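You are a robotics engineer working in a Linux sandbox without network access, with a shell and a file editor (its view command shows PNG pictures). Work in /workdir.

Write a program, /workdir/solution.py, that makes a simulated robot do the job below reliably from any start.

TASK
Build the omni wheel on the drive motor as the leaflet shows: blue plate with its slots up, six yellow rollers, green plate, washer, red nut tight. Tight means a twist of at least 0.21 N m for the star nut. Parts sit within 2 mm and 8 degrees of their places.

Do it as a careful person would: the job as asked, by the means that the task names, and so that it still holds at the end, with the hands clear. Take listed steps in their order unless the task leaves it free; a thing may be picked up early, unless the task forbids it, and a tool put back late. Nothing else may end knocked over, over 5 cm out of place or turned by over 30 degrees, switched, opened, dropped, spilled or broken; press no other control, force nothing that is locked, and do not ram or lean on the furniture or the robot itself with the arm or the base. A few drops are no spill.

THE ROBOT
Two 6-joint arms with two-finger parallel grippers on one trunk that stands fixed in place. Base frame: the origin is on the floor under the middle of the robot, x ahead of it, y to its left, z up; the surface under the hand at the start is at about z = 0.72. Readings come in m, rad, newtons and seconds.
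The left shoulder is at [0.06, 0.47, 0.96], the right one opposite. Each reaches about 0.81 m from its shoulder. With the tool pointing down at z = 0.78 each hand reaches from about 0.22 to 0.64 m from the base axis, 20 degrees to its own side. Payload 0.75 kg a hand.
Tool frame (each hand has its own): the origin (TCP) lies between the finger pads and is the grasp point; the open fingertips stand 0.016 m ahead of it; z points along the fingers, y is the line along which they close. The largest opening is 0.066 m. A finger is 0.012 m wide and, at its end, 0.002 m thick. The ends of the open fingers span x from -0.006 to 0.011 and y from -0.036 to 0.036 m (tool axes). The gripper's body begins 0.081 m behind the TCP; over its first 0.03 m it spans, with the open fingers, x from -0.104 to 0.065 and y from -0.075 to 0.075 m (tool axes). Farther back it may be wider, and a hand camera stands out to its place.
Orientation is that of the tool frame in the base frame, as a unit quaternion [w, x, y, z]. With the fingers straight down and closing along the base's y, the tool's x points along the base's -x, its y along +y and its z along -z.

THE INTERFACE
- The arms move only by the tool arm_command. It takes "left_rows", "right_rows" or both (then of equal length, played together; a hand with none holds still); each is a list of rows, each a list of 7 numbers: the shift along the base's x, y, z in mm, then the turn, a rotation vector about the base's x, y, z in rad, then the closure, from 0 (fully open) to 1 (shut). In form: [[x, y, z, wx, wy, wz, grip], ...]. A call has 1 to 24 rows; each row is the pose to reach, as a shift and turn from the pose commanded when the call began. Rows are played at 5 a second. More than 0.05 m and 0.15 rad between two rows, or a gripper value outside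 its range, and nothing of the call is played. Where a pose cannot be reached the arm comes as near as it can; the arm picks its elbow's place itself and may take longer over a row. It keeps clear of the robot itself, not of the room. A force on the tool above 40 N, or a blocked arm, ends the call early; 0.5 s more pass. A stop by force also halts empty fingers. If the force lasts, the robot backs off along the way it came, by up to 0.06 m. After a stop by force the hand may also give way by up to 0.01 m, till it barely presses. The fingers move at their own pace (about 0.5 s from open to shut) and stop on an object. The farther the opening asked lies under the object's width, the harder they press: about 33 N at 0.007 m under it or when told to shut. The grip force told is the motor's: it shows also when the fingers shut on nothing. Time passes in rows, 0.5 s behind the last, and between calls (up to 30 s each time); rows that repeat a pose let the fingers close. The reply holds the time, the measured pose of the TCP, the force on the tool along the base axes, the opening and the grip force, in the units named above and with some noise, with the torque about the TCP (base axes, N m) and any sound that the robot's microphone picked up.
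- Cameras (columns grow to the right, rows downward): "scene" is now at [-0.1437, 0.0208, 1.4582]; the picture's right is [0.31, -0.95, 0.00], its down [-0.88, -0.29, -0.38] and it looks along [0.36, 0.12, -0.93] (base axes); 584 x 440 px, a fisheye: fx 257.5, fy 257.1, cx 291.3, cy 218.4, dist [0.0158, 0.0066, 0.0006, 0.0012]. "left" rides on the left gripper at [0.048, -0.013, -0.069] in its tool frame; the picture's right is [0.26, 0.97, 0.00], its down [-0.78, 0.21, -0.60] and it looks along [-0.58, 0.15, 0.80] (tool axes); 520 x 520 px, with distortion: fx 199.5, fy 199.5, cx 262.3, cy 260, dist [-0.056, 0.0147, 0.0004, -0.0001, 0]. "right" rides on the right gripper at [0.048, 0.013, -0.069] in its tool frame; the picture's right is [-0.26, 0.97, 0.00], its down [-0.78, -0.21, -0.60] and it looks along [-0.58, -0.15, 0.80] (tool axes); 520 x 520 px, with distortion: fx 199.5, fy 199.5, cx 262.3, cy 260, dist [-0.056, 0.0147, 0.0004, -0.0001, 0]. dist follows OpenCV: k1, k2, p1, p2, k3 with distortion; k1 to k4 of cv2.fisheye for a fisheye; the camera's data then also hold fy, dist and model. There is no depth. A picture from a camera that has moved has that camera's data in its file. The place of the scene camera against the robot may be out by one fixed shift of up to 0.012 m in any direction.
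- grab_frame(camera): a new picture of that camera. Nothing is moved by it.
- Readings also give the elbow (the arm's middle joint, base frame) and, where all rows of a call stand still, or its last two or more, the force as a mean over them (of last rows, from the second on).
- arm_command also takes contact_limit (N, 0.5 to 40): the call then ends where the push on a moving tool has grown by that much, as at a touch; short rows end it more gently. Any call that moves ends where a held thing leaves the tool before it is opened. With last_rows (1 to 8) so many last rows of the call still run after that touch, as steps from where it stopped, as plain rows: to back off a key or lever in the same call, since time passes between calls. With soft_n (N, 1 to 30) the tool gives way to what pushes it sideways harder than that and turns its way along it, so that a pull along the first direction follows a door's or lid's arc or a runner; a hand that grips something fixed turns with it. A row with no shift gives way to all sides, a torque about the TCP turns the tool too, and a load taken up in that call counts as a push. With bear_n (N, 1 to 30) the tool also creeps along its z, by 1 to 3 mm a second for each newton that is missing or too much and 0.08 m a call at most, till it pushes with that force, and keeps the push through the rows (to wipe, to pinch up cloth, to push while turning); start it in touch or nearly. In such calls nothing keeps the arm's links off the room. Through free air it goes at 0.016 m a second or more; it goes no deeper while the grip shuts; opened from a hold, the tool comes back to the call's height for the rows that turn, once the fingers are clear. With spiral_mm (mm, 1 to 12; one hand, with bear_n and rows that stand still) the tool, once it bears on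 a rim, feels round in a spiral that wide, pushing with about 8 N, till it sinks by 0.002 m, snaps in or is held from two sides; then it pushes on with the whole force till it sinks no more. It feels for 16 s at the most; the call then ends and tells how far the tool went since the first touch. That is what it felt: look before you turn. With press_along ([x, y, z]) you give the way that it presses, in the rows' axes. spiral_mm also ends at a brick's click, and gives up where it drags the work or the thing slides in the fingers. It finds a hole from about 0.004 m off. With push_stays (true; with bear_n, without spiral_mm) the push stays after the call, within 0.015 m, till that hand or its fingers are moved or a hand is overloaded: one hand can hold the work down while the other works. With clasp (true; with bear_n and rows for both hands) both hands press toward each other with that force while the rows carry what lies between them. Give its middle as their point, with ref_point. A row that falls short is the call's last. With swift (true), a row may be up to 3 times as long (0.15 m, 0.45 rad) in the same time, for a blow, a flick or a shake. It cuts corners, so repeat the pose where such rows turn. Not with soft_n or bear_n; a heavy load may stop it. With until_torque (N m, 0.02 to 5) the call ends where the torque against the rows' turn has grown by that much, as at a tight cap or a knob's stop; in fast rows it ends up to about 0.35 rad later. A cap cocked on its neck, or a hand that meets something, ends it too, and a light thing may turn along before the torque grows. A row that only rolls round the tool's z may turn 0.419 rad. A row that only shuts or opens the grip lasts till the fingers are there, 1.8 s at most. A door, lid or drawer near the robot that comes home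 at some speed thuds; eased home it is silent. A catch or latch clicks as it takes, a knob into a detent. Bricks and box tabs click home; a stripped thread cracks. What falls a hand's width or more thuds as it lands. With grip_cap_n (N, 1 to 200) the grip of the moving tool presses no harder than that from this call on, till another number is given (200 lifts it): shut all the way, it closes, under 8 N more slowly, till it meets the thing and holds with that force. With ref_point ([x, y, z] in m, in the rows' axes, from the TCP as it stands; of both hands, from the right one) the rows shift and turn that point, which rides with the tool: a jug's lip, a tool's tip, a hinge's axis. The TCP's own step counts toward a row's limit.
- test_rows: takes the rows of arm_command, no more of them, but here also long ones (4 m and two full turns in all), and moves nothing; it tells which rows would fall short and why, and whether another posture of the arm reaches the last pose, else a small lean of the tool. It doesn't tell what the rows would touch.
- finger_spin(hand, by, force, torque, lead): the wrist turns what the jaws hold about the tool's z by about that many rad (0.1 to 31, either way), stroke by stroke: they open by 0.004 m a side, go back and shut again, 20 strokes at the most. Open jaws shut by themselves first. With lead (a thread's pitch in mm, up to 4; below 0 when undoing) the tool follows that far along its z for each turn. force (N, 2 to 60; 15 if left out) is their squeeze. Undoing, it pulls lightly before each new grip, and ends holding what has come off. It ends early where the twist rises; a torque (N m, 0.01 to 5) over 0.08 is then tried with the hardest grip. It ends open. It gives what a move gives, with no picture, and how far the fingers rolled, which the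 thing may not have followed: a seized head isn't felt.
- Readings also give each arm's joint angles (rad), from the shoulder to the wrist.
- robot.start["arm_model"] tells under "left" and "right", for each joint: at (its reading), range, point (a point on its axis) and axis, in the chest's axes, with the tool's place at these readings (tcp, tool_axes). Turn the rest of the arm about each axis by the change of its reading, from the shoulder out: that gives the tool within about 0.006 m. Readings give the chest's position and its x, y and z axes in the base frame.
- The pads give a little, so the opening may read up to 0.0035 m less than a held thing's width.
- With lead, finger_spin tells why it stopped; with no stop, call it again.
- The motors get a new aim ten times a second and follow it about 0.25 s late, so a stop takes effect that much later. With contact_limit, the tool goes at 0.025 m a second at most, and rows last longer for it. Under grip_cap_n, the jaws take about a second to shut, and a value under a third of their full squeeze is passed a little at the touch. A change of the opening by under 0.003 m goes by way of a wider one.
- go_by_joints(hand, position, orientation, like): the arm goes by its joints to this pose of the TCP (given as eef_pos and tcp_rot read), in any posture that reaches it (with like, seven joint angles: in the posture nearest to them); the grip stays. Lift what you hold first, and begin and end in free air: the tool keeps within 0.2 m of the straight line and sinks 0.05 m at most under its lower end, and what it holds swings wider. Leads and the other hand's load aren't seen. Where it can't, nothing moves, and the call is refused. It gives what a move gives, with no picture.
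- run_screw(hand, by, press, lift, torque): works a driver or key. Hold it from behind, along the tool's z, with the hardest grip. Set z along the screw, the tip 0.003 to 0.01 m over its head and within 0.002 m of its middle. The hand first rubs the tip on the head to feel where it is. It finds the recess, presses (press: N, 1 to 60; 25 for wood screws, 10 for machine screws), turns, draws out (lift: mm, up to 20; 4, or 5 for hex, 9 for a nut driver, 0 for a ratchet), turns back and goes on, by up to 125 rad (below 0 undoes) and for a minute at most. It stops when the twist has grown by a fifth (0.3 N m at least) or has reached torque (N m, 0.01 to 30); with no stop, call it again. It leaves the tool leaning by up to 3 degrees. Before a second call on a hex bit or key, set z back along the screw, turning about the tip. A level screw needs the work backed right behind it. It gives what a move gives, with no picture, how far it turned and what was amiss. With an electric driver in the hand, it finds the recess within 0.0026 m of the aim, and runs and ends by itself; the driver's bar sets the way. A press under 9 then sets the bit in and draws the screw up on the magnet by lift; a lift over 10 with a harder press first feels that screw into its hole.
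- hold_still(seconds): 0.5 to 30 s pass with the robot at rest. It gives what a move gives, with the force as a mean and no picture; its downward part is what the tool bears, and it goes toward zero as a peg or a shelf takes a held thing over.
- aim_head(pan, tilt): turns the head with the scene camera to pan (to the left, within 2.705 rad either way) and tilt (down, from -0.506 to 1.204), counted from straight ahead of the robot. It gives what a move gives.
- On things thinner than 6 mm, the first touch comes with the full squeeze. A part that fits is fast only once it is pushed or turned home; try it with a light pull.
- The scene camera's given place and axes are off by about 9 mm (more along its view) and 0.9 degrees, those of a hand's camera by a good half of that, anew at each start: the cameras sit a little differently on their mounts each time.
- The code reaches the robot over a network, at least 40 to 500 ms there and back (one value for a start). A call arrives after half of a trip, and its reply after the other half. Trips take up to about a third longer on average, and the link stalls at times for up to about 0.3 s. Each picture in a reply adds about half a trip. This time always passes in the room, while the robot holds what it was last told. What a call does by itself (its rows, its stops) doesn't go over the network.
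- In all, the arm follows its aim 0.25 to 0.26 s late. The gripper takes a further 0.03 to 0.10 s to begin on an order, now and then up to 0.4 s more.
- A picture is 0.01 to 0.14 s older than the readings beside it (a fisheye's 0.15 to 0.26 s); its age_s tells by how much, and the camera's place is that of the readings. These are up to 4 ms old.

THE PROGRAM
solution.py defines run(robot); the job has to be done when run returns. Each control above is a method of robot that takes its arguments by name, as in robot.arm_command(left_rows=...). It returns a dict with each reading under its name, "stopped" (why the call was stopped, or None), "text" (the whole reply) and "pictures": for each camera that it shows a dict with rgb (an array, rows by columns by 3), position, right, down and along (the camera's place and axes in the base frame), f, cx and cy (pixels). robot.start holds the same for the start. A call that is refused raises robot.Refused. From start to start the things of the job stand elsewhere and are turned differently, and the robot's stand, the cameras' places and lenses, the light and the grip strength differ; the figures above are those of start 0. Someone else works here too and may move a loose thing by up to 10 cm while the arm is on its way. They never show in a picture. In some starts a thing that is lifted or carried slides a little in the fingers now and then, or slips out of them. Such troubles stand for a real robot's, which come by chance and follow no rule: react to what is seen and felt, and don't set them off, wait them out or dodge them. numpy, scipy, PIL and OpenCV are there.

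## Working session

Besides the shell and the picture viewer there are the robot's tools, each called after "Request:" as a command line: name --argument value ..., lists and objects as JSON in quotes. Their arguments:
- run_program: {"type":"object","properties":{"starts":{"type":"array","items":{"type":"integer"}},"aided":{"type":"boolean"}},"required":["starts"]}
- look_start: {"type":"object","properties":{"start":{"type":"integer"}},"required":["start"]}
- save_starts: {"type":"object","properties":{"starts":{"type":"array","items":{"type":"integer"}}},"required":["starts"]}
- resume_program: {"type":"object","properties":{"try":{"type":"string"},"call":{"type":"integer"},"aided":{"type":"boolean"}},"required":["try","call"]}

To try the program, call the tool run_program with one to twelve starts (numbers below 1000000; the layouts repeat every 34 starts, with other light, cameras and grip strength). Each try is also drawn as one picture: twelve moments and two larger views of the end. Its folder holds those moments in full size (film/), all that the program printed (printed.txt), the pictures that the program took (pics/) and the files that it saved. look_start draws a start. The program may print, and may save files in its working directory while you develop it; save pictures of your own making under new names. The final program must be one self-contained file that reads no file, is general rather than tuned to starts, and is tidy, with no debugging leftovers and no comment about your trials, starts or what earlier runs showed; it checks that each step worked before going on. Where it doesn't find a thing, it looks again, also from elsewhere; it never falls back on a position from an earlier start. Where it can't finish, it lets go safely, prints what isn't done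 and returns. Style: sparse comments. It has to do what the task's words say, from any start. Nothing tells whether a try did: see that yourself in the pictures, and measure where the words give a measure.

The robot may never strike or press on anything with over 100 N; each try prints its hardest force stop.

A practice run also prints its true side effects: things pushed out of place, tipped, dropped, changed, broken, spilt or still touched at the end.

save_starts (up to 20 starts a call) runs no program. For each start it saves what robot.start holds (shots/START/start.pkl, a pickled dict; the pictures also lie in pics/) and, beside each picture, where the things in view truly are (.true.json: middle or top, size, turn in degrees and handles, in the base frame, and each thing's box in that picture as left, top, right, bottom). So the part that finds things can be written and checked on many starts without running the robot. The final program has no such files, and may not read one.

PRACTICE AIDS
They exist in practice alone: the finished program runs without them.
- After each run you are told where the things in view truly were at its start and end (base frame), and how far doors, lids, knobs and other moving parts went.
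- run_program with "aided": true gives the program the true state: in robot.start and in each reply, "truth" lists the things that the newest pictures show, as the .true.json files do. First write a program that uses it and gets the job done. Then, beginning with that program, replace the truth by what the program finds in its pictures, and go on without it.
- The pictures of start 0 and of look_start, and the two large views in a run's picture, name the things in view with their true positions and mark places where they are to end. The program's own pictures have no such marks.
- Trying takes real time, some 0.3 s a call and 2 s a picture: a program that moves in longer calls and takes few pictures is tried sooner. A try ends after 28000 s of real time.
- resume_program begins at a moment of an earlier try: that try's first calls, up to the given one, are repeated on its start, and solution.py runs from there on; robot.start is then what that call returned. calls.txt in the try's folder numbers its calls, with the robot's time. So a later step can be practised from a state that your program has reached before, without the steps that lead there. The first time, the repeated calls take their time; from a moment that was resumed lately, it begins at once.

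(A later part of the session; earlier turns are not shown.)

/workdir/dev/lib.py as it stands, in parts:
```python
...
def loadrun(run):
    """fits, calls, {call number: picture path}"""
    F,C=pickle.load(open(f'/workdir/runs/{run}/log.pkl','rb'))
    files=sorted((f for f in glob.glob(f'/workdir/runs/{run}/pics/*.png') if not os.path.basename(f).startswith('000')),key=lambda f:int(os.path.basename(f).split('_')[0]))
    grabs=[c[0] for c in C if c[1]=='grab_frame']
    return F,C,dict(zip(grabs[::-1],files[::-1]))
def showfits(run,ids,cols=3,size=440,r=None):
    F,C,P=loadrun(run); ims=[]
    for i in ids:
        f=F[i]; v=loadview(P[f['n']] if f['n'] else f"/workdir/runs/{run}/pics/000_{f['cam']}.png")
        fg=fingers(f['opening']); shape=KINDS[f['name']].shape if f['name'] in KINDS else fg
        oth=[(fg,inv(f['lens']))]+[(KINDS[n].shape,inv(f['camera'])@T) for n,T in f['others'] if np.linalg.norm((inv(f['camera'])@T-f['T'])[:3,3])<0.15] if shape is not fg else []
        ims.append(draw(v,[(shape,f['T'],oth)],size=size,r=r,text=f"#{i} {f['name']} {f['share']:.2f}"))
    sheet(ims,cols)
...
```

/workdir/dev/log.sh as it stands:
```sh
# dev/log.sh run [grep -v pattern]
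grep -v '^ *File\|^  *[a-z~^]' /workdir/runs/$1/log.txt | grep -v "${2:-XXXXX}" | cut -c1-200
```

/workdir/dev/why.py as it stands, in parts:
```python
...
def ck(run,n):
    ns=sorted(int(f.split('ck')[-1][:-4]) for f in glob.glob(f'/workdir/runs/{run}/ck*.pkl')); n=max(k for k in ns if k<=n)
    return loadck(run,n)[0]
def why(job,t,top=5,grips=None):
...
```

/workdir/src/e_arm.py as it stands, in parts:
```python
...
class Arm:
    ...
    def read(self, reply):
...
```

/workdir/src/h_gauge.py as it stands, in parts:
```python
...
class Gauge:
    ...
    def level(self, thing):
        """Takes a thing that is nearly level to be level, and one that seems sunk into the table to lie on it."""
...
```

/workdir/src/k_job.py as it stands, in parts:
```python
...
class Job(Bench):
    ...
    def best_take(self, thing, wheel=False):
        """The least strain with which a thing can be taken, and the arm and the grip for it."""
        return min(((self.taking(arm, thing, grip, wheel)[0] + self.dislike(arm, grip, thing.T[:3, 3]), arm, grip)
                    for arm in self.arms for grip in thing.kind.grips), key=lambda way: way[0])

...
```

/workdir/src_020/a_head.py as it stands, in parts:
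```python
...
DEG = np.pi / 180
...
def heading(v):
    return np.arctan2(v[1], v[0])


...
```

```bash
cd /workdir && cat > tmp/s.py <<'E'
exec(open('/workdir/dev/why.py').read())
for run,n,p in (('021_start9',30,(.544,.16)),('021_start16',31,(.6,-.104)),('021_start26',30,(.548,.18)),('020_start1',30,(.561,.024)),('020_start21',30,(.495,-.01)),('021_start2',261,(.557,-.065))):
    job=ck(run,n); t=min(job.loose,key=lambda t:np.linalg.norm(t.T[:2,3]-p)); job.setbacks=[]
    for a in job.arms: a.knocks=0
    print(run,t.kind.name,t.T[:3,3],heading(t.T[:3,0])/DEG,np.arcsin(t.T[2,0])/DEG,job.motor.T[:3,3]); job.gauge.level(t); s,arm,g=job.best_take(t); print('   ->',t.T[:3,3],s,arm.name,t.kind.grips.index(g))
    why(job,t,3)
E
python3 tmp/s.py; python3 -c "
import json,glob
for n in range(34):
  seen=set()
  for f in glob.glob(f'/workdir/shots/{n}/pics/*.true.json'):
    for t in json.load(open(f))['things']:
        if t['name']=='wheel roller' and t['centre'][2]>0.7315 and tuple(t['centre']) not in seen: seen.add(tuple(t['centre'])); print(n,t['centre'],t['yaw'],t.get('tilt'),t['size'],end=' | ')
" | cut -c1-3000
```

```text
021_start9 roller [0.5457 0.1646 0.7182] 58.48361067404991 0.4009715072870712 [0.4437 0.1705 0.7178]
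   -> [0.5403 0.1663 0.7276] 5.825807679128892 left 14
       l15 lean 27 ease 0.19/0.27 body-motor 8.1 finger-motor 15.6 tips 2.5 q [-0.71  1.03  1.04  0.48  1.03 -1.47]
       l14 lean 14 ease 0.15/0.21 body-wall 7.3 body-stand 12.5 tips 2.5 q [-0.64  1.08  0.89  0.22  1.15 -1.25]
       l14 lean 17 ease 0.25/0.32 body-stand 5.8 body-motor 5.9 tips 3.9 q [-0.65  0.97  1.11  0.28  0.91 -1.34]
021_start16 roller [ 0.5988 -0.1044  0.7267] -75.59544775016884 0.12432656848658033 [ 0.4936 -0.1348  0.7187]
   -> [ 0.598  -0.1048  0.7283] 7.53706878163894 right 3
       r4 lean 45 ease 0.10/0.18 body-green plate 6.6 body-roller 12.8 tips -1.5 q [ 0.44  1.13  0.99  0.91  0.74 -2.2 ]
       r8 lean 43 ease 0.08/0.16 body-motor 5.4 body-green plate 12.8 tips 2.4 q [ 0.44  1.14  0.92  0.81  0.78 -1.73]
       r11 lean 32 ease 0.07/0.15 body-wall 14.1 body-stand 15.5 tips -1.2 q [ 0.5   1.15  0.82  0.48  0.84 -2.01]
021_start26 roller [0.542  0.1875 0.7223] 47.87213583276706 -0.16545435765767713 [0.4433 0.1728 0.7176]
   -> [0.5387 0.1879 0.728 ] 4.853809450477979 left 6
       l6 lean 16 ease 0.17/0.24 body-motor 8.0 body-wall 9.4 tips 2.5 q [-0.61  1.06  0.92  0.23  1.19 -1.31]
       l2 lean 18 ease 0.09/0.16 body-stand 8.8 body-wall 12.5 tips 2.4 q [-0.61  1.13  0.78  0.23  1.33 -1.55]
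       l7 lean 29 ease 0.09/0.17 body-motor 9.1 body-wall 20.7 tips 0.5 q [-0.68  1.13  0.83  0.45  1.31 -1.4 ]
0 [0.332, 0.163, 0.739] 120.0 11 [0.031, 0.021, 0.021] | 1 [0.561, 0.024, 0.733] -175.0 30 [0.031, 0.021, 0.021] | 8 [0.426, 0.153, 0.739] -115.0 7 [0.031, 0.021, 0.021] | 8 [0.485, -0.126, 0.738] 65.0 0 [0.031, 0.021, 0.021] | 10 [0.377, 0.125, 0.739] -152.0 0 [0.031, 0.021, 0.021] | 14 [0.415, -0.001, 0.741] 7.0 5 [0.031, 0.021, 0.021] | 16 [0.523, -0.181, 0.738] 31.0 0 [0.031, 0.021, 0.021] | 17 [0.35, 0.112, 0.733] -89.0 32 [0.031, 0.021, 0.021] | 19 [0.591, -0.098, 0.739] 169.0 18 [0.031, 0.021, 0.021] | 20 [0.426, 0.241, 0.74] -126.0 17 [0.031, 0.021, 0.021] | 21 [0.495, -0.01, 0.738] -161.0 0 [0.031, 0.021, 0.021] | 21 [0.395, 0.118, 0.739] -126.0 0 [0.031, 0.021, 0.021] | 25 [0.489, -0.061, 0.738] 52.0 0 [0.031, 0.021, 0.021] | 27 [0.459, -0.019, 0.738] -91.0 0 [0.031, 0.021, 0.021] | 33 [0.303, 0.078, 0.739] 29.0 11 [0.031, 0.021, 0.021] | 33 [0.492, -0.143, 0.738] -11.0 4 [0.031, 0.021, 0.021] | Traceback (most recent call last):
  File "/workdir/tmp/s.py", line 3, in <module>
    job=ck(run,n); t=min(job.loose,key=lambda t:np.linalg.norm(t.T[:2,3]-p)); job.setbacks=[]
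  File "<string>", line 5, in ck
ValueError: max() iterable argument is empty
```

```bash
cd /workdir && sed -i 's/n=max(k for k in ns if k<=n)/n=max(k for k in ns if k<=max(n,ns[0]))/' dev/why.py && cat > tmp/s.py <<'E'
exec(open('/workdir/dev/why.py').read())
for run,n,p in (('020_start1',30,(.561,.024)),('020_start21',30,(.495,-.01)),('021_start2',261,(.557,-.065))):
    job=ck(run,n); t=min(job.loose,key=lambda t:np.linalg.norm(t.T[:2,3]-p)); job.setbacks=[]
    for a in job.arms: a.knocks=0
    print(run,t.kind.name,t.T[:3,3],heading(t.T[:3,0])/DEG,np.arcsin(t.T[2,0])/DEG,job.motor.T[:3,3]); job.gauge.level(t); s,arm,g=job.best_take(t); print('   ->',t.T[:3,3],s,arm.name,t.kind.grips.index(g))
    why(job,t,4)
F,C,P=loadrun('020_start1')
ids=[i for i,f in enumerate(F) if f['name']=='roller' and np.linalg.norm((f['camera']@f['T'])[:2,3]-[.561,.024])<0.02]
print(ids); showfits('020_start1',ids[:3],3,420,60)
E
python3 tmp/s.py; sh dev/log.sh 021_start2 "fit#\|follow\|slide\|checkpoint" | awk '$1>=226 && $1<=270' | grep "choose\|plan\|trouble\|spotted" | cut -c1-170
```

```text
020_start1 roller [0.5595 0.0256 0.7327] -12.245541909982187 -0.15876934887615934 [0.4989 0.0168 0.7187]
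   -> [0.5595 0.0256 0.7327] inf left 0
       r22 lean 52 ease -0.01/0.08 finger-motor 0.1 body-motor 18.3 tips 8.1 q [ 0.62  1.23  0.81  1.05  0.66 -1.37]
       r21 lean 52 ease -0.01/0.08 finger-motor 1.7 body-motor 16.5 tips 5.7 q [ 0.62  1.23  0.8   1.05  0.67 -1.18]
       r21 lean 52 ease -0.00/0.09 finger-motor -1.1 body-motor 15.1 tips 5.7 q [0.62 1.22 0.85 1.09 0.65 1.91]
       r21 lean 45 ease -0.02/0.07 finger-motor -1.3 body-motor 9.6 tips 7.0 q [0.64 1.24 0.73 0.77 0.72 2.23]
020_start21 roller [ 0.5069 -0.0041  0.7372] 17.246921351962563 0.08726328025667847 [ 0.4619 -0.0304  0.7196]
   -> [ 0.5069 -0.0041  0.7372] inf left 0
       r24 lean 44 ease -0.01/0.07 finger-motor -0.7 body-motor 10.1 tips 11.7 q [0.58 1.23 0.72 0.82 1.14 1.1 ]
       r24 lean 36 ease -0.01/0.07 finger-motor -0.9 body-wall 3.6 tips 13.0 q [0.62 1.23 0.66 0.66 1.16 1.24]
       r23 lean 44 ease -0.01/0.08 finger-motor -1.0 body-motor 14.1 tips 13.7 q [0.58 1.23 0.72 0.83 1.14 1.29]
       r1 lean 29 ease -0.02/0.06 finger-motor 0.2 body-motor 14.0 tips 6.1 q [ 0.67  1.24  0.6   0.5   1.19 -2.95]
021_start2 roller [ 0.5426 -0.0199  0.7171] 19.370790472274088 -0.21597396993542395 [0.4376 0.0719 0.7178]
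   -> [ 0.5359 -0.013   0.7277] 3.435705727040136 right 3
       r3 lean 36 ease 0.18/0.26 finger-nut 24.3 finger-motor 25.6 tips -1.9 q [0.72 1.04 1.09 0.3  0.42 0.26]
       r11 lean 36 ease 0.18/0.26 finger-nut 21.8 body-blue plate 22.4 tips -0.1 q [ 0.71  1.04  1.07  0.33  0.45 -0.06]
       r3 lean 32 ease 0.17/0.25 body-blue plate 16.4 body-roller 20.6 tips -0.0 q [ 0.75  1.05  1.02 -0.01  0.49  0.51]
       r11 lean 32 ease 0.16/0.24 body-blue plate 15.8 body-roller 20.5 tips 2.0 q [0.75 1.06 1.   0.02 0.52 0.19]
[18, 30, 31, 151, 160, 169, 178, 186, 194, 203]
 226   450 trouble the roller has to be gripped anew
 227   452 choose [[1000.0, 1000.0], [3.6, 4.6]]
 227   452 plan right roller@[323.3, -13.7, 727.9] yaw 120.4 tilt 0.6 | err [-12.7, 5.3, -2.1] yaw 0.4 tilt 11 0 0
 261   504 choose [[1000.0]]
 261   504 trouble the roller is out of reach
 270   518 spotted roller@[352.2, 12.6, 726.2] yaw -41.5 tilt 0.1 | err [-11.8, 6.6, -3.8] yaw 1.5 tilt 0
 270   518 choose [[5.2]]
 270   518 plan left roller@[352.2, 12.6, 726.2] yaw -41.5 tilt 0.1 | err [-11.8, 6.6, -3.8] yaw 1.5 tilt 0 0 0
```

View /workdir/tmp/a.png

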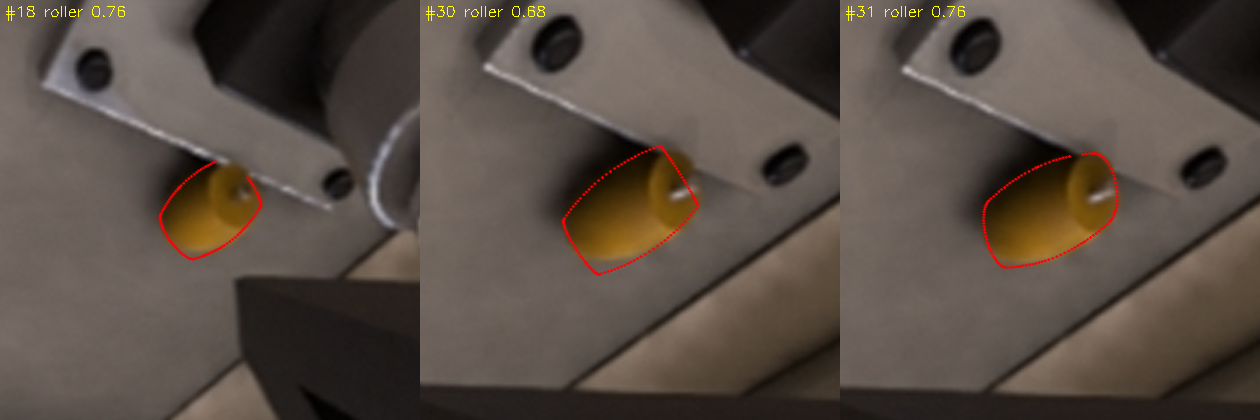

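```bash
cd /workdir && wc -l src/*.py dev/xl.py && cat dev/mk.sh && cat dev/xl.py && ls runs | tail -15
```

```text
    90 src/a_head.py
   107 src/b_view.py
    94 src/c_shape.py
   156 src/d_fit.py
   339 src/e_arm.py
    95 src/f_parts.py
   190 src/g_room.py
   238 src/h_gauge.py
   134 src/i_scene.py
   833 src/k_job.py
    11 src/z_run.py
    75 dev/xl.py
  2362 total
# dev/mk.sh [exp.py|-] [runfolder call]
cd /workdir; cat $(ls src/*.py | grep -v z_run) dev/xl.py > solution.py
if [ -n "$1" ] && [ "$1" != "-" ]; then cat $1 >> solution.py; fi
if [ -n "$2" ]; then python3 -c "
import base64,zlib;print('_RESUME=($3,',base64.b64encode(zlib.compress(open('runs/$2/ck$3.pkl','rb').read())),')')" >> solution.py; else echo "_RESUME=None" >> solution.py; fi
python3 -m py_compile solution.py; date
import pickle,time,io,base64,zlib,traceback,os
np.set_printoptions(precision=4,suppress=True,linewidth=200)
_LOG=[]; _FITS=[]; _CALLS=[]; _REC=[None]
_NAMES={'blue plate':'slotted plate','roller':'wheel roller','green plate':'cover plate','washer':'thick washer','nut':'star nut'}
_MID={'blue plate':-4.0,'roller':0,'green plate':8,'washer':2.5,'nut':12.5}
def mmdeg(g): return np.round(g*[1e3,1e3,1e3,1/DEG,1/DEG,1/DEG],1).tolist()
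def _show(x):
    if isinstance(x,Thing):
        T=x.place(); p=apply(T,[0,0,_MID.get(x.kind.name,0)*MM]); s=f"{x.kind.name}@{np.round(p*1e3,1).tolist()} yaw {heading(T[:3,0])/DEG:.1f} tilt {(np.arcsin(abs(T[2,0])) if x.kind is ROLLER else np.arccos(min(T[2,2],1)))/DEG:.1f}"
        tr=[t for t in (_REC[0].truth or []) if t['name']==_NAMES.get(x.kind.name)]
        if tr:
            t=min(tr,key=lambda t:np.linalg.norm(t['centre']-p)); s+=f" | err {np.round((p-t['centre'])*1e3,1).tolist()} yaw {wrap(heading(T[:3,0])-t['yaw']*DEG,x.kind.period or 1e-9)/DEG:.1f} tilt {t['tilt']}"
        return s
    return str(x)
class _P(pickle.Pickler):
    def persistent_id(s,o):
        if o is _REC[0]: return 'robot'
        return s.names.get(id(o))
class _U(pickle.Unpickler):
    def persistent_load(s,n): return _REC[0] if n=='robot' else _named()[n]
def _named():
    d={k:v for k,v in globals().items() if isinstance(v,(Kind,Shape)) or (isinstance(v,type) and v.__module__==Job.__module__)}
    for k,v in list(d.items()):
        if isinstance(v,Kind): d.update({f'{k}.{i}':g for i,g in enumerate(v.grips)})
    return d
def _flush():
    open('log.txt','w').write('\n'.join(_LOG)+'\n'); pickle.dump((_FITS,_CALLS),open('log.pkl','wb'))
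def L(*a):
    r=_REC[0]
    if a[0]=='fit':
        _,view,thing,fit,d,blur=a; name=thing.kind.name if thing else 'fingers'
        _FITS.append(dict(n=r.pic,cam=view.arm.name,name=name,T=fit.T,share=fit.share,count=fit.count,odd=fit.odd,blur=blur,d=d,opening=view.arm.opening,lens=r.job.gauge.lens[view.arm.name],camera=r.job.gauge.camera(view.arm),
            others=[(t.kind.name,t.place()) for t in r.job.gauge.things if t is not thing]))
        _LOG.append(f"{r.n:4d}      fit#{len(_FITS)-1} {name} pic {r.pic} share {fit.share:.2f} n {fit.count:.0f} odd {fit.odd:.0f} blur {blur:.1f} d {mmdeg(d)}")
    elif a[0]=='slide':
        _,arm,before,pred,step,extra,err=a; f=lambda v,k=1:np.round(v*1e3,k).tolist()
        _LOG.append(f"{r.n:4d} {r.clock:5.0f}   slide {f(step)} extra {f(extra)} err {f(err)} | q-pred {f(arm.q-before-pred)} pred {[int(x) for x in f(pred,0)]}")
    elif a[0]=='follow':
        _,arm,q=a; _LOG.append(f"{r.n:4d} {r.clock:5.0f}   follow {arm.name[0]} err {mmdeg(gap(arm.true.fk(q),arm.tool()))} half {np.round(arm.play[6:]*1e3,1).tolist()} bend {arm.q[2]-arm.chain.crook:.2f}")
    elif a[0]=='checkpoint':
        b=io.BytesIO(); p=_P(b); p.names={id(v):k for k,v in _named().items()}
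        for arm in a[1].arms: arm.reply={k:v for k,v in arm.reply.items() if k not in('pictures','truth')}
        v=a[1].head_view; v.maps={}; v.rgb=v.rgb.astype(np.uint8); p.dump(a[1:]); v.rgb=v.rgb.astype(np.float32); open(f'ck{r.n}.pkl','wb').write(b.getvalue()); _LOG.append(f'{r.n:4d} {r.clock:5.0f} checkpoint'); _flush()
    else: _LOG.append(f'{r.n:4d} {r.clock:5.0f} '+' '.join(map(_show,a))); r.troubles+=a[0]=='trouble' and 'anew' not in str(a[1])
class Recorder:
    def __init__(s,robot,n=0): s._r=robot; s.start=robot.start; s.Refused=robot.Refused; s.n=n; s.pic=0; s.clock=robot.start.get('clock',0); s.truth=None; s.troubles=0
    def __getattr__(s,name):
        f=getattr(s._r,name)
        def call(**k):
            if s.clock>_CAP[0] or s.troubles>_CAP[1]: raise _Stop('cap')
            s.n+=1; r=f(**k); s.clock=r.get('clock',s.clock)
            if name=='grab_frame':
                s.pic=s.n
                if r.get('truth'): s.truth=r['truth']['things'] if isinstance(r['truth'],dict) else r['truth']
            _CALLS.append((s.n,name,k,{a:b for a,b in r.items() if a!='pictures'}))
            if r.get('stopped'): L('STOPPED',r['stopped'])
            if 'sound' in r and r['sound']: L('SOUND',r['sound'])
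            return r
        return call
def run(robot):
    t0=time.time(); r=_REC[0]=Recorder(robot,_RESUME[0] if _RESUME else 0)
    try:
        if _RESUME:
            state=_U(io.BytesIO(zlib.decompress(base64.b64decode(_RESUME[1])))).load(); r.job=state[0]; r.job.head_view.rgb=r.job.head_view.rgb.astype(np.float32); resume(*state)
        else:
            r.job=Job(r); main(r.job)
    except BaseException:
        L(traceback.format_exc()); print(traceback.format_exc().splitlines()[-1][-100:])
    _flush(); print('real',round(time.time()-t0),'sim',round(r.clock),'calls',r.n,'troubles',r.troubles)
def main(job):
    job.build(); job.persist(job.withdraw); print('tight',job.tight)
def resume(job):
    job.assemble(); job.persist(job.withdraw); print('tight',job.tight)
class _Stop(BaseException): pass
_CAP=[2500,8]
020_start30
020_start5
020_start7
021_start11
021_start14
021_start16
021_start17
021_start19
021_start2
021_start24
021_start26
021_start27
021_start32
021_start8
021_start9
```

```bash
cd /workdir && cat src/k_job.py | head -430
```

```text
# ---------------------------------------------------------------- the job

HOVER = 38 * MM
RELAY = 25.0
# The twist that counts as tight, with some to spare for the noise of the readings.
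FIRM = 0.33
WHEEL = Shape([lathe([(46, 77), (46, 98), (16, 107)], 12)], 1.0)
WHEEL_ROOM = Shape([lathe([(56, 66), (56, 112), (22, 145)], 12)], 1.0)
ORDER = (BLUE, ROLLER, GREEN, WASHER, NUT)


class Seat:
    """A place for a part: the pose T on a base thing, or in the base frame.

    Heights count in mm from there. The part touches nothing above the first of the stages, at the others
    the robot feels whether it still follows, and it may stop short by slack. The fingers stay above floor."""

    def __init__(self, kind, base, T, stages, slack=1.6, floor=-100, twins=None):
        self.kind, self.base, self.T, self.twins = kind, base, T, twins or kind.twins
        self.stages, self.slack, self.floor = np.array(stages) * MM, slack * MM, floor * MM
        self.hover = self.stages[0] + 29 * MM
        self.part, self.tries = None, 0

    def place(self):
        return self.base.T @ self.T if self.base else self.T

    def tool(self, grip, up=0.0):
        """The tool's pose, grip being that in the part's frame."""
        place = self.place()
        T = place @ grip
        lowest = apply(T, TIP)[2] - TIP_HALF * abs(T[2, 0]) - 0.015 * abs(T[2, 1])
        return shifted(T, max(up, place[2, 3] + self.floor + 0.6 * MM - lowest) * UP)

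    def holds(self, thing):
        d = min((gap(self.place() @ twin, thing.T) for twin in self.twins), key=lambda d: np.linalg.norm(d[3:]))
        L("sits", mmdeg(d), thing)
        wide, tilt = (3 * MM, 0.15) if self.kind is ROLLER else (2.2 * MM, 0.11)
        return (np.linalg.norm(d[:2]) < wide and d[2] < self.slack + 0.5 * MM
                and np.linalg.norm(d[3:5]) < tilt and abs(d[5]) < 0.3)


class Bench:
    """The table with all that is known to be on it, and the ways of getting about and looking."""

    def __init__(self, robot):
        self.robot = robot
        self.arms = [Arm(robot, name) for name in HANDS]
        self.gauge = Gauge(self.arms)
        self.leaflet = self.motor = self.active = self.clear = self.head_view = None
        self.head_shift = np.zeros(3)
        self.margin = 0.025
        self.loose, self.seats, self.leads = [], [], {}
        self.missing = False

    def room(self):
        return pose(np.r_[self.motor.T[:2, 3], TABLE], rz(heading(self.motor.T[:3, 0])))

    def obstacles(self, *without):
        things = [(t.kind.shape, t.T) for t in self.gauge.things if not t.holder and t not in without]
        return [(WALL, self.room()), (DECK, pose()), (STAND, self.leaflet)] + things

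    def hand(self, arm, margin=0.0):
        load = (arm.held.kind, arm.held.T) if arm.held else ()
        return Hand(arm.opening, margin + self.margin + 6 * MM * min(arm.knocks, 2), *load)

    @staticmethod
    def home(arm):
        return arm.chain.ik(pose((0.27, arm.chain.shoulder[1], 1.0), facing(0)))

    def travel(self, arm, q):
        if self.active is not arm:
            self.park()
        self.active = arm
        router = Router(arm.true, arm.q, q, self.hand(arm), self.obstacles())
        way, pace = router.plain(), 0.04
        if way is None:
            way, pace = router.winding(), 0.01
        if way is None:
            raise Trouble("there is no clear way")
        self.clear = None
        arm.follow([s for a, b in zip(way, way[1:]) for s in arm.divide(a, b, pace)], settle=2)
        self.clear = arm.tool()[2, 3]

    def park(self):
        if self.active:
            self.travel(self.active, self.home(self.active))
        self.active = None

    def nearest(self, p):
        return min(self.arms, key=lambda arm: max(np.linalg.norm((p - arm.true.shoulder)[:2]), 0.55)
                   - 0.02 * (arm is self.active))

    def picture(self, arm):
        return self.gauge.take(arm, self.robot.grab_frame(camera=arm.name)["pictures"][arm.name])

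    def look_at(self, arm, p, distance=0.11, swing=0.0):
        """A picture of the point p, taken about that far from the fingers."""
        toward = heading(p - arm.true.shoulder)
        for yaws, farther in (([swing], 0), ([swing / 2], 0), ([0, -0.5, 0.5], 0), ([0, -0.5, 0.5], 0.04), ([0], 0.1)):
            turns = [facing(toward + yaw, lean) for yaw in yaws for lean in np.arange(0, 1.01, 0.125)]
            poses = [pose(p - R[:, 2] * (distance + farther), R) for R in turns]
            _, i = easiest(arm, poses, self.hand(arm, 0.01), self.obstacles(), most_lean=1.05)
            if i is not None:
                self.travel(arm, arm.angles(poses[i]))
                return self.picture(arm)
        raise Trouble("a place is out of sight")

    def head_picture(self):
        self.park()
        self.head_view = View(self.robot.grab_frame(camera="scene")["pictures"]["scene"])
        self.head_view.T = shifted(self.head_view.T, self.head_shift)
        return self.head_view

    def survey(self):
        """Finds the leaflet and the motor beside it, roughly."""
        for pan, tilt in ((0, 0.9), (0.25, 0.8), (-0.25, 1.0)):
            self.robot.aim_head(pan=pan, tilt=tilt)
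            leaflet, score = find_leaflet(self.head_picture())
            if score > 0.3:
                break
        else:
            raise Hopeless("the leaflet and the motor are not in sight")
        self.correct_head((TABLE - leaflet[2, 3]) * UP)
        self.motor = Thing(MOTOR, pose(find_motor(self.head_view, shifted(leaflet, self.head_shift))))
        self.gauge.expect(self.motor, [16, 16, 2, 2, 2, 15])
        self.leaflet = self.room() @ pose(-BESIDE_LEAFLET)

    def correct_head(self, shift):
        self.head_shift = self.head_shift + shift
        self.head_view.T = shifted(self.head_view.T, shift)

    def note_leads(self, strength=0.45):
        """Notes where parts seem to lie in the head's last picture."""
        hidden = [(STAND_ROOM, self.leaflet), (WHEEL_ROOM, self.room())]
        for kind in (BLUE, ROLLER, GREEN, NUT):
            self.leads[kind] = sightings(self.head_view, kind, self.room(), hidden, strength)
        L("leads", {kind.name: len(p) for kind, p in self.leads.items()})

    def tune(self, arm):
        """Learns an arm's errors from looks at the motor and at its own fingers.

        Gives the pictures that show the motor, or none if that didn't work."""
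        shots, views = [self.gauge.take(arm, self.robot.start["pictures"][arm.name])], []
        for distance, swing in ((0.15, 0.0), (0.11, 0.8), (0.11, -0.8), (0.2, 0.4), (0.2, -0.4), (0.13, 0.0)):
            guess = self.motor.T
            try:
                view = self.look_at(arm, guess[:3, 3] + 0.06 * UP, distance, swing)
            except Trouble:
                continue
            shots.append(view)
            if self.gauge.measure(view, self.motor, 0.66, askew=True):
                views.append((view, inv(self.motor.T) @ view.T))
                shift = (self.motor.T - guess)[:3, 3] * [1, 1, 0]
                self.correct_head(shift)
                self.leaflet = shifted(self.leaflet, shift)
            if len(views) > 2 and self.gauge.find_fingers(shots, 0.93):
                break
        else:
            if len(views) < 2 or not self.gauge.find_fingers(shots, 0.75):
                return []
        for view, T in views:
            view.T = self.motor.T @ T
        return [view for view, _ in views]

    def retune(self):
        for arm in sorted(self.arms, key=lambda arm: arm is not self.active):
            self.gauge.distrust(arm)
            arm.jaws(arm.WIDE)
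            self.tune(arm)

    def begin(self):
        for arm in self.arms:
            arm.pin(arm.q + [0, -0.15, 0.12, 0, 0.03, 0])
            arm.follow(arm.divide(arm.q, self.home(arm), 0.045), False)
        self.survey()
        views = {arm: self.tune(arm) for arm in self.arms}
        self.arms = [arm for arm in self.arms if views[arm]]
        if not self.arms:
            raise Hopeless("the motor can't be made out")
        self.leaflet = place_leaflet(sum(views.values(), []), self.room() @ pose(-BESIDE_LEAFLET))
        self.margin = 0.0
        self.note_leads()
        L("motor", self.motor, "leaflet", self.leaflet[:2, 3], heading(self.leaflet[:3, 0]) / DEG, len(self.arms))

    def drop(self, thing):
        self.gauge.forget(thing)
        self.loose = [t for t in self.loose if t is not thing]
        for seat in self.seats:
            if seat.part is thing:
                seat.part = None

    def lose(self, thing):
        """Gives a thing up as missing; it will be looked for around where it was."""
        p = thing.place()[:3, 3]
        self.drop(thing)
        self.leads.setdefault(thing.kind, []).insert(0, np.r_[p[:2], TABLE + 0.01])
        self.missing |= np.linalg.norm((p - self.motor.T[:3, 3])[:2]) < 0.07

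    def lying(self, kind):
        return [t for t in self.loose if t.kind is kind]

    def overlaps(self, thing):
        others = [t for t in self.gauge.things if t is not thing and not t.holder]
        return any(np.linalg.norm((t.T - thing.T)[:3, 3]) < min(t.kind.radius, thing.kind.radius)
                   for t in others if t.kind is thing.kind or not self.aloft(t))

    @staticmethod
    def aloft(thing):
        return thing.T[2, 3] > TABLE + 0.05

    def spot(self, view, wanted, tumbled=False):
        """Takes in the loose parts that a hand's picture shows well; the wanted kind may lie tilted."""
        for thing in self.loose:
            if self.gauge.in_sight(view, thing) > 0.7 and not self.gauge.track(view, thing):
                self.drop(thing)
        for kind in (BLUE, GREEN, NUT, ROLLER, WASHER):
            if kind is not WASHER:
                hidden = [(view.fingers, view.arm.tool()), (STAND_ROOM, self.leaflet)] + self.obstacles()[3:]
                points = sightings(view, kind, self.room(), hidden)
            elif wanted in (BLUE, WASHER):
                points = washer_sightings(view, self.room())
            else:
                continue
            for p in points:
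                if kind is ROLLER or not self.lying(kind):
                    self.identify(view, kind, p, tumbled and kind is wanted)

    def identify(self, view, kind, p, tumbled):
        sight = p - view.T[:3, 3]
        thing = Thing(kind, pose(p + (kind.rest - kind.height / 2) * UP))
        if np.linalg.norm(sight) > 0.33 or self.overlaps(thing):
            return
        lean = 150 if tumbled else 120 if kind is ROLLER else 30
        self.gauge.expect(thing, [3, 3, 3, lean, lean, 200], (0.025 if tumbled else 0.011) * sight / sight[2])
        share = 0.65 if kind.colour else 0.8
        if (self.gauge.measure(view, thing, share, turns=kind.tumbles if tumbled else kind.turns)
                and self.gauge.in_sight(view, thing, 0) > 0.45 and not self.overlaps(thing)):
            self.gauge.level(thing)
            self.loose.append(thing)
            L("spotted", thing)
        else:
            self.gauge.forget(thing)

    def inspect(self, p, kind, distance=0.12, swing=0.0, tumbled=False):
        arm = self.nearest(p)
        arm.jaws(arm.WIDE)
        with suppress(Trouble):
            self.spot(self.look_at(arm, p, distance, swing), kind, tumbled)

    def look_at_wheel(self, swing):
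        p = self.motor.T[:3, 3] + HUB_TOP * UP
        arm = self.nearest(p)
        arm.jaws(arm.WIDE)
        view = self.look_at(arm, p, 0.075, swing)
        self.gauge.measure(view, self.motor, 0.45)
        return view

    def scan(self, seats):
        """Looks for a missing part on or near these seats."""
        kind = seats[0].kind
        for swing in (0.7, -0.7):
            view = self.look_at_wheel(swing)
            for seat in seats:
                for tumbled in (False, True):
                    self.identify(view, kind, seat.place()[:3, 3] + (kind.height / 2 - kind.rest) * UP, tumbled)
        self.missing = False

    def follow_leads(self, kind, wanted, swings=(0.0,)):
        leads = self.leads.setdefault(kind, [])
        while leads and len(self.lying(kind)) < wanted:
            p = leads.pop(0)
            for swing in swings:
                if all(np.linalg.norm((t.T[:3, 3] - p)[:2]) > 0.02 for t in self.lying(kind)):
                    self.inspect(p, kind, 0.12, swing, swing != 0)

    def search(self, seats):
        """Looks for loose parts for these seats, ever more widely as long as none is known."""
        kind, wanted = seats[0].kind, len(seats)
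        if self.missing:
            self.scan(seats)
        self.follow_leads(kind, wanted)
        for strength in (0.45, 0.15):
            if not self.lying(kind) and kind.colour:
                self.head_picture()
                self.note_leads(strength)
                self.follow_leads(kind, wanted, (0.0, 0.7, -0.7))
        around = [(0.09, -0.05), (-0.08, -0.06), (-0.08, 0.06), (0.09, 0.05)]
        sweep = around + [(x, y) for y in (-0.17, -0.3) for x in (-0.1, 0.09)] + [(-0.11, y) for y in (0.17, 0.31, 0.45)]
        for tumbled in (False, True):
            for p in sweep:
                if self.lying(kind):
                    return
                self.inspect(apply(self.room(), (*p, 0)), kind, 0.16, 0.5 * tumbled, tumbled)
        if not self.lying(kind):
            raise Hopeless(f"no {kind.name} is to be seen")


class Job(Bench):
    def __init__(self, robot):
        super().__init__(robot)
        self.setbacks, self.blocked, self.trim = [], [], {}
        self.plan = None
        self.fails = 0
        self.tight = False

    # ------------------------------------------------------------ planning

    def taking(self, arm, thing, grip, wheel=False):
        """The strain of a grip on a thing, and the best pose of the tool for it in the thing's frame."""
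        ways = [twin @ grip.T for twin in thing.kind.twins]
        obstacles = self.obstacles(thing) + [(WHEEL, self.room())] * wheel
        strain, i = easiest(arm, [thing.T @ T for T in ways], Hand(grip.opening), obstacles, HOVER, 52 * DEG, True)
        return strain + grip.skew, None if i is None else ways[i]

    def best_take(self, thing, wheel=False):
        """The least strain with which a thing can be taken, and the arm and the grip for it."""
        return min(((self.taking(arm, thing, grip, wheel)[0] + self.dislike(arm, grip, thing.T[:3, 3]), arm, grip)
                    for arm in self.arms for grip in thing.kind.grips), key=lambda way: way[0])

    def placing(self, arm, seat, grip, held):
        """The same for setting down a part on which the tool has the pose held; gives the part's turn.

        A roller may go in a little tilted, which lengthens the reach."""
        hand, obstacles, best = Hand(grip.width + 5 * MM), self.obstacles(seat.base), (np.inf, None)
        for tilt in (0, 4, -4, 8, -8) if seat.base and seat.kind is ROLLER else (0,):
            if best[0] > abs(tilt) + 2:
                twins = [pose(R=ry(tilt * DEG)) @ twin for twin in seat.twins]
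                strain, i = easiest(arm, [seat.tool(twin @ held) for twin in twins], hand, obstacles, seat.hover)
                if strain + abs(tilt) < best[0]:
                    best = (strain + abs(tilt), twins[i])
        return best

    def dislike(self, arm, grip, p):
        """Extra strain for what has gone wrong at that place before."""
        return sum(1.5 + 3 * (g is grip) for a, g, at in self.setbacks if a is arm and np.linalg.norm(at - p) < 0.015)

    def choose(self, things, seats):
        """The arm, thing, grip and seat to go on with."""
        kind = things[0].kind
        best = np.full((len(things), len(seats)), 1e3)
        ways = {}
        for arm in self.arms:
            for grip in kind.grips:
                take = [self.taking(arm, t, grip)[0] + self.dislike(arm, grip, t.T[:3, 3]) for t in things]
                if min(take) == np.inf:
                    continue
                put = [self.placing(arm, seat, grip, grip.T)[0] if grip.final else np.inf for seat in seats]
                strain = np.add.outer(take, np.minimum(put, RELAY)) + 0.3 * (arm is not self.active)
                ways.update({(i, j): (arm, things[i], grip, seats[j]) for i, j in np.argwhere(strain < best)})
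                best = np.minimum(best, strain)
        pairs = [pair for pair in zip(*linear_sum_assignment(best)) if pair in ways]
        L("choose", best.round(1).tolist())
        if not pairs:
            for thing in things:
                self.lose(thing)
            raise Trouble(f"the {kind.name} is out of reach")

        def urgency(pair):
            arm, thing, _, seat = ways[pair]
            far = np.linalg.norm(seat.place()[:3, 3] - arm.true.shoulder)
            return self.aloft(thing), best[pair] < RELAY, arm is self.active, far

        return ways[max(pairs, key=urgency)]

    def free_spots(self, kind, arms):
        """Bare places on the table with room for a part, those handiest for the arms first."""
        X, free = bare_table(self.head_view, self.room())
        for p, radius in [(t.T[:3, 3], t.kind.radius) for t in self.gauge.things if not t.holder] + self.blocked:
            free = np.minimum(free, np.linalg.norm((X - p)[:, :2], axis=1) - radius)
        free = np.minimum(free, STAND.depth(apply(inv(self.leaflet), X))) - kind.radius
        cost = sum(np.maximum(np.linalg.norm((X - arm.true.shoulder)[:, :2], axis=1), 0.53) for arm in arms)
        cost = np.where((free > 0.004) & on_table(self.room(), X, 0.045), cost - 4 * np.minimum(free, 0.025), np.inf)
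        while cost.min() < np.inf:
            p = X[cost.argmin()]
            cost[np.linalg.norm(X - p, axis=1) < 0.03] = np.inf
            yield p

    def stopover(self, arm, seats):
        """A place on the table for the part in the hand, from which it can be taken to one of the seats."""
        kind = arm.held.kind
        onward = [(min([np.inf] + [self.placing(other, seat, grip, grip.T)[0] for seat in seats]), other, grip)
                  for other in self.arms for grip in kind.grips if grip.final]
        onward = sorted((way for way in onward if way[0] < np.inf), key=lambda way: way[0])
        best = (np.inf, None, None)
        # A part that has swung round in the fingers may have to be set down on its edge.
        for turns in (kind.turns[::2], kind.tumbles):
            for n, p in enumerate(islice(self.free_spots(kind, [arm] + [way[1] for way in onward[:1]]), 60)):
                for R in rot(turns):
                    tilt = np.hypot(*R[:2, 2])
                    up = kind.rest + kind.radius * tilt
                    seat = Seat(kind, None, pose(p + up * UP, R), (9, 3, -1.5), 6, -up / MM)
                    put, twin = self.placing(arm, seat, arm.grip, inv(arm.held.T))
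                    put += 6 * tilt
                    total = put + (RELAY if onward else 0)
                    for strain, other, grip in onward:
                        if put + strain + 1 < min(total, best[0]):
                            lying = Thing(kind, pose(p + kind.rest * UP, rz(heading(R[:, 0]))))
                            total = min(total, put + strain + self.taking(other, lying, grip, not self.seats)[0])
                    best = min(best, (total, seat, twin), key=lambda b: b[0])
                if best[0] < 5 + 0.6 * n:
                    break
            if best[1]:
                L("stopover", best[0], n, best[1].T[:3, 3])
                return best[1:]
        raise Hopeless(f"there is no place to set the {kind.name} down")

    # ------------------------------------------------------------ handling

    def close_in(self, arm, thing, grip, choice):
        """Brings the open fingers around a thing; choice() gives the tool's pose in its frame."""
        arm.jaws(grip.opening)
        for looks in range(5):
            way = choice()
            if way is None:
                raise Trouble(f"the {thing.kind.name} can't be gripped that way")
            above = shifted(thing.T @ way, HOVER * UP)
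            if np.abs(gap(arm.tool(), above) / np.repeat([0.005, 0.2], 3)).max() > 1 or arm.adrift:
                self.travel(arm, arm.angles(above))
                self.gauge.loosen(thing, [1.5, 1.5, 2.5, 20, 20, 30])
            elif looks:
                break
            self.look_for(arm, thing)

        def aim(up):
            return shifted(thing.T @ way, (up + self.trim.get((arm, grip), 0)) * UP)

        arm.land(lambda: aim(2 * MM), TIP, grip.depth / MM + 2, lambda: self.look_for(arm, thing), 1.0 * MM)
        arm.slide(apply(aim(0), TIP), TIP, 0.1, False)

    def squeeze(self, arm, kind, grip):
```

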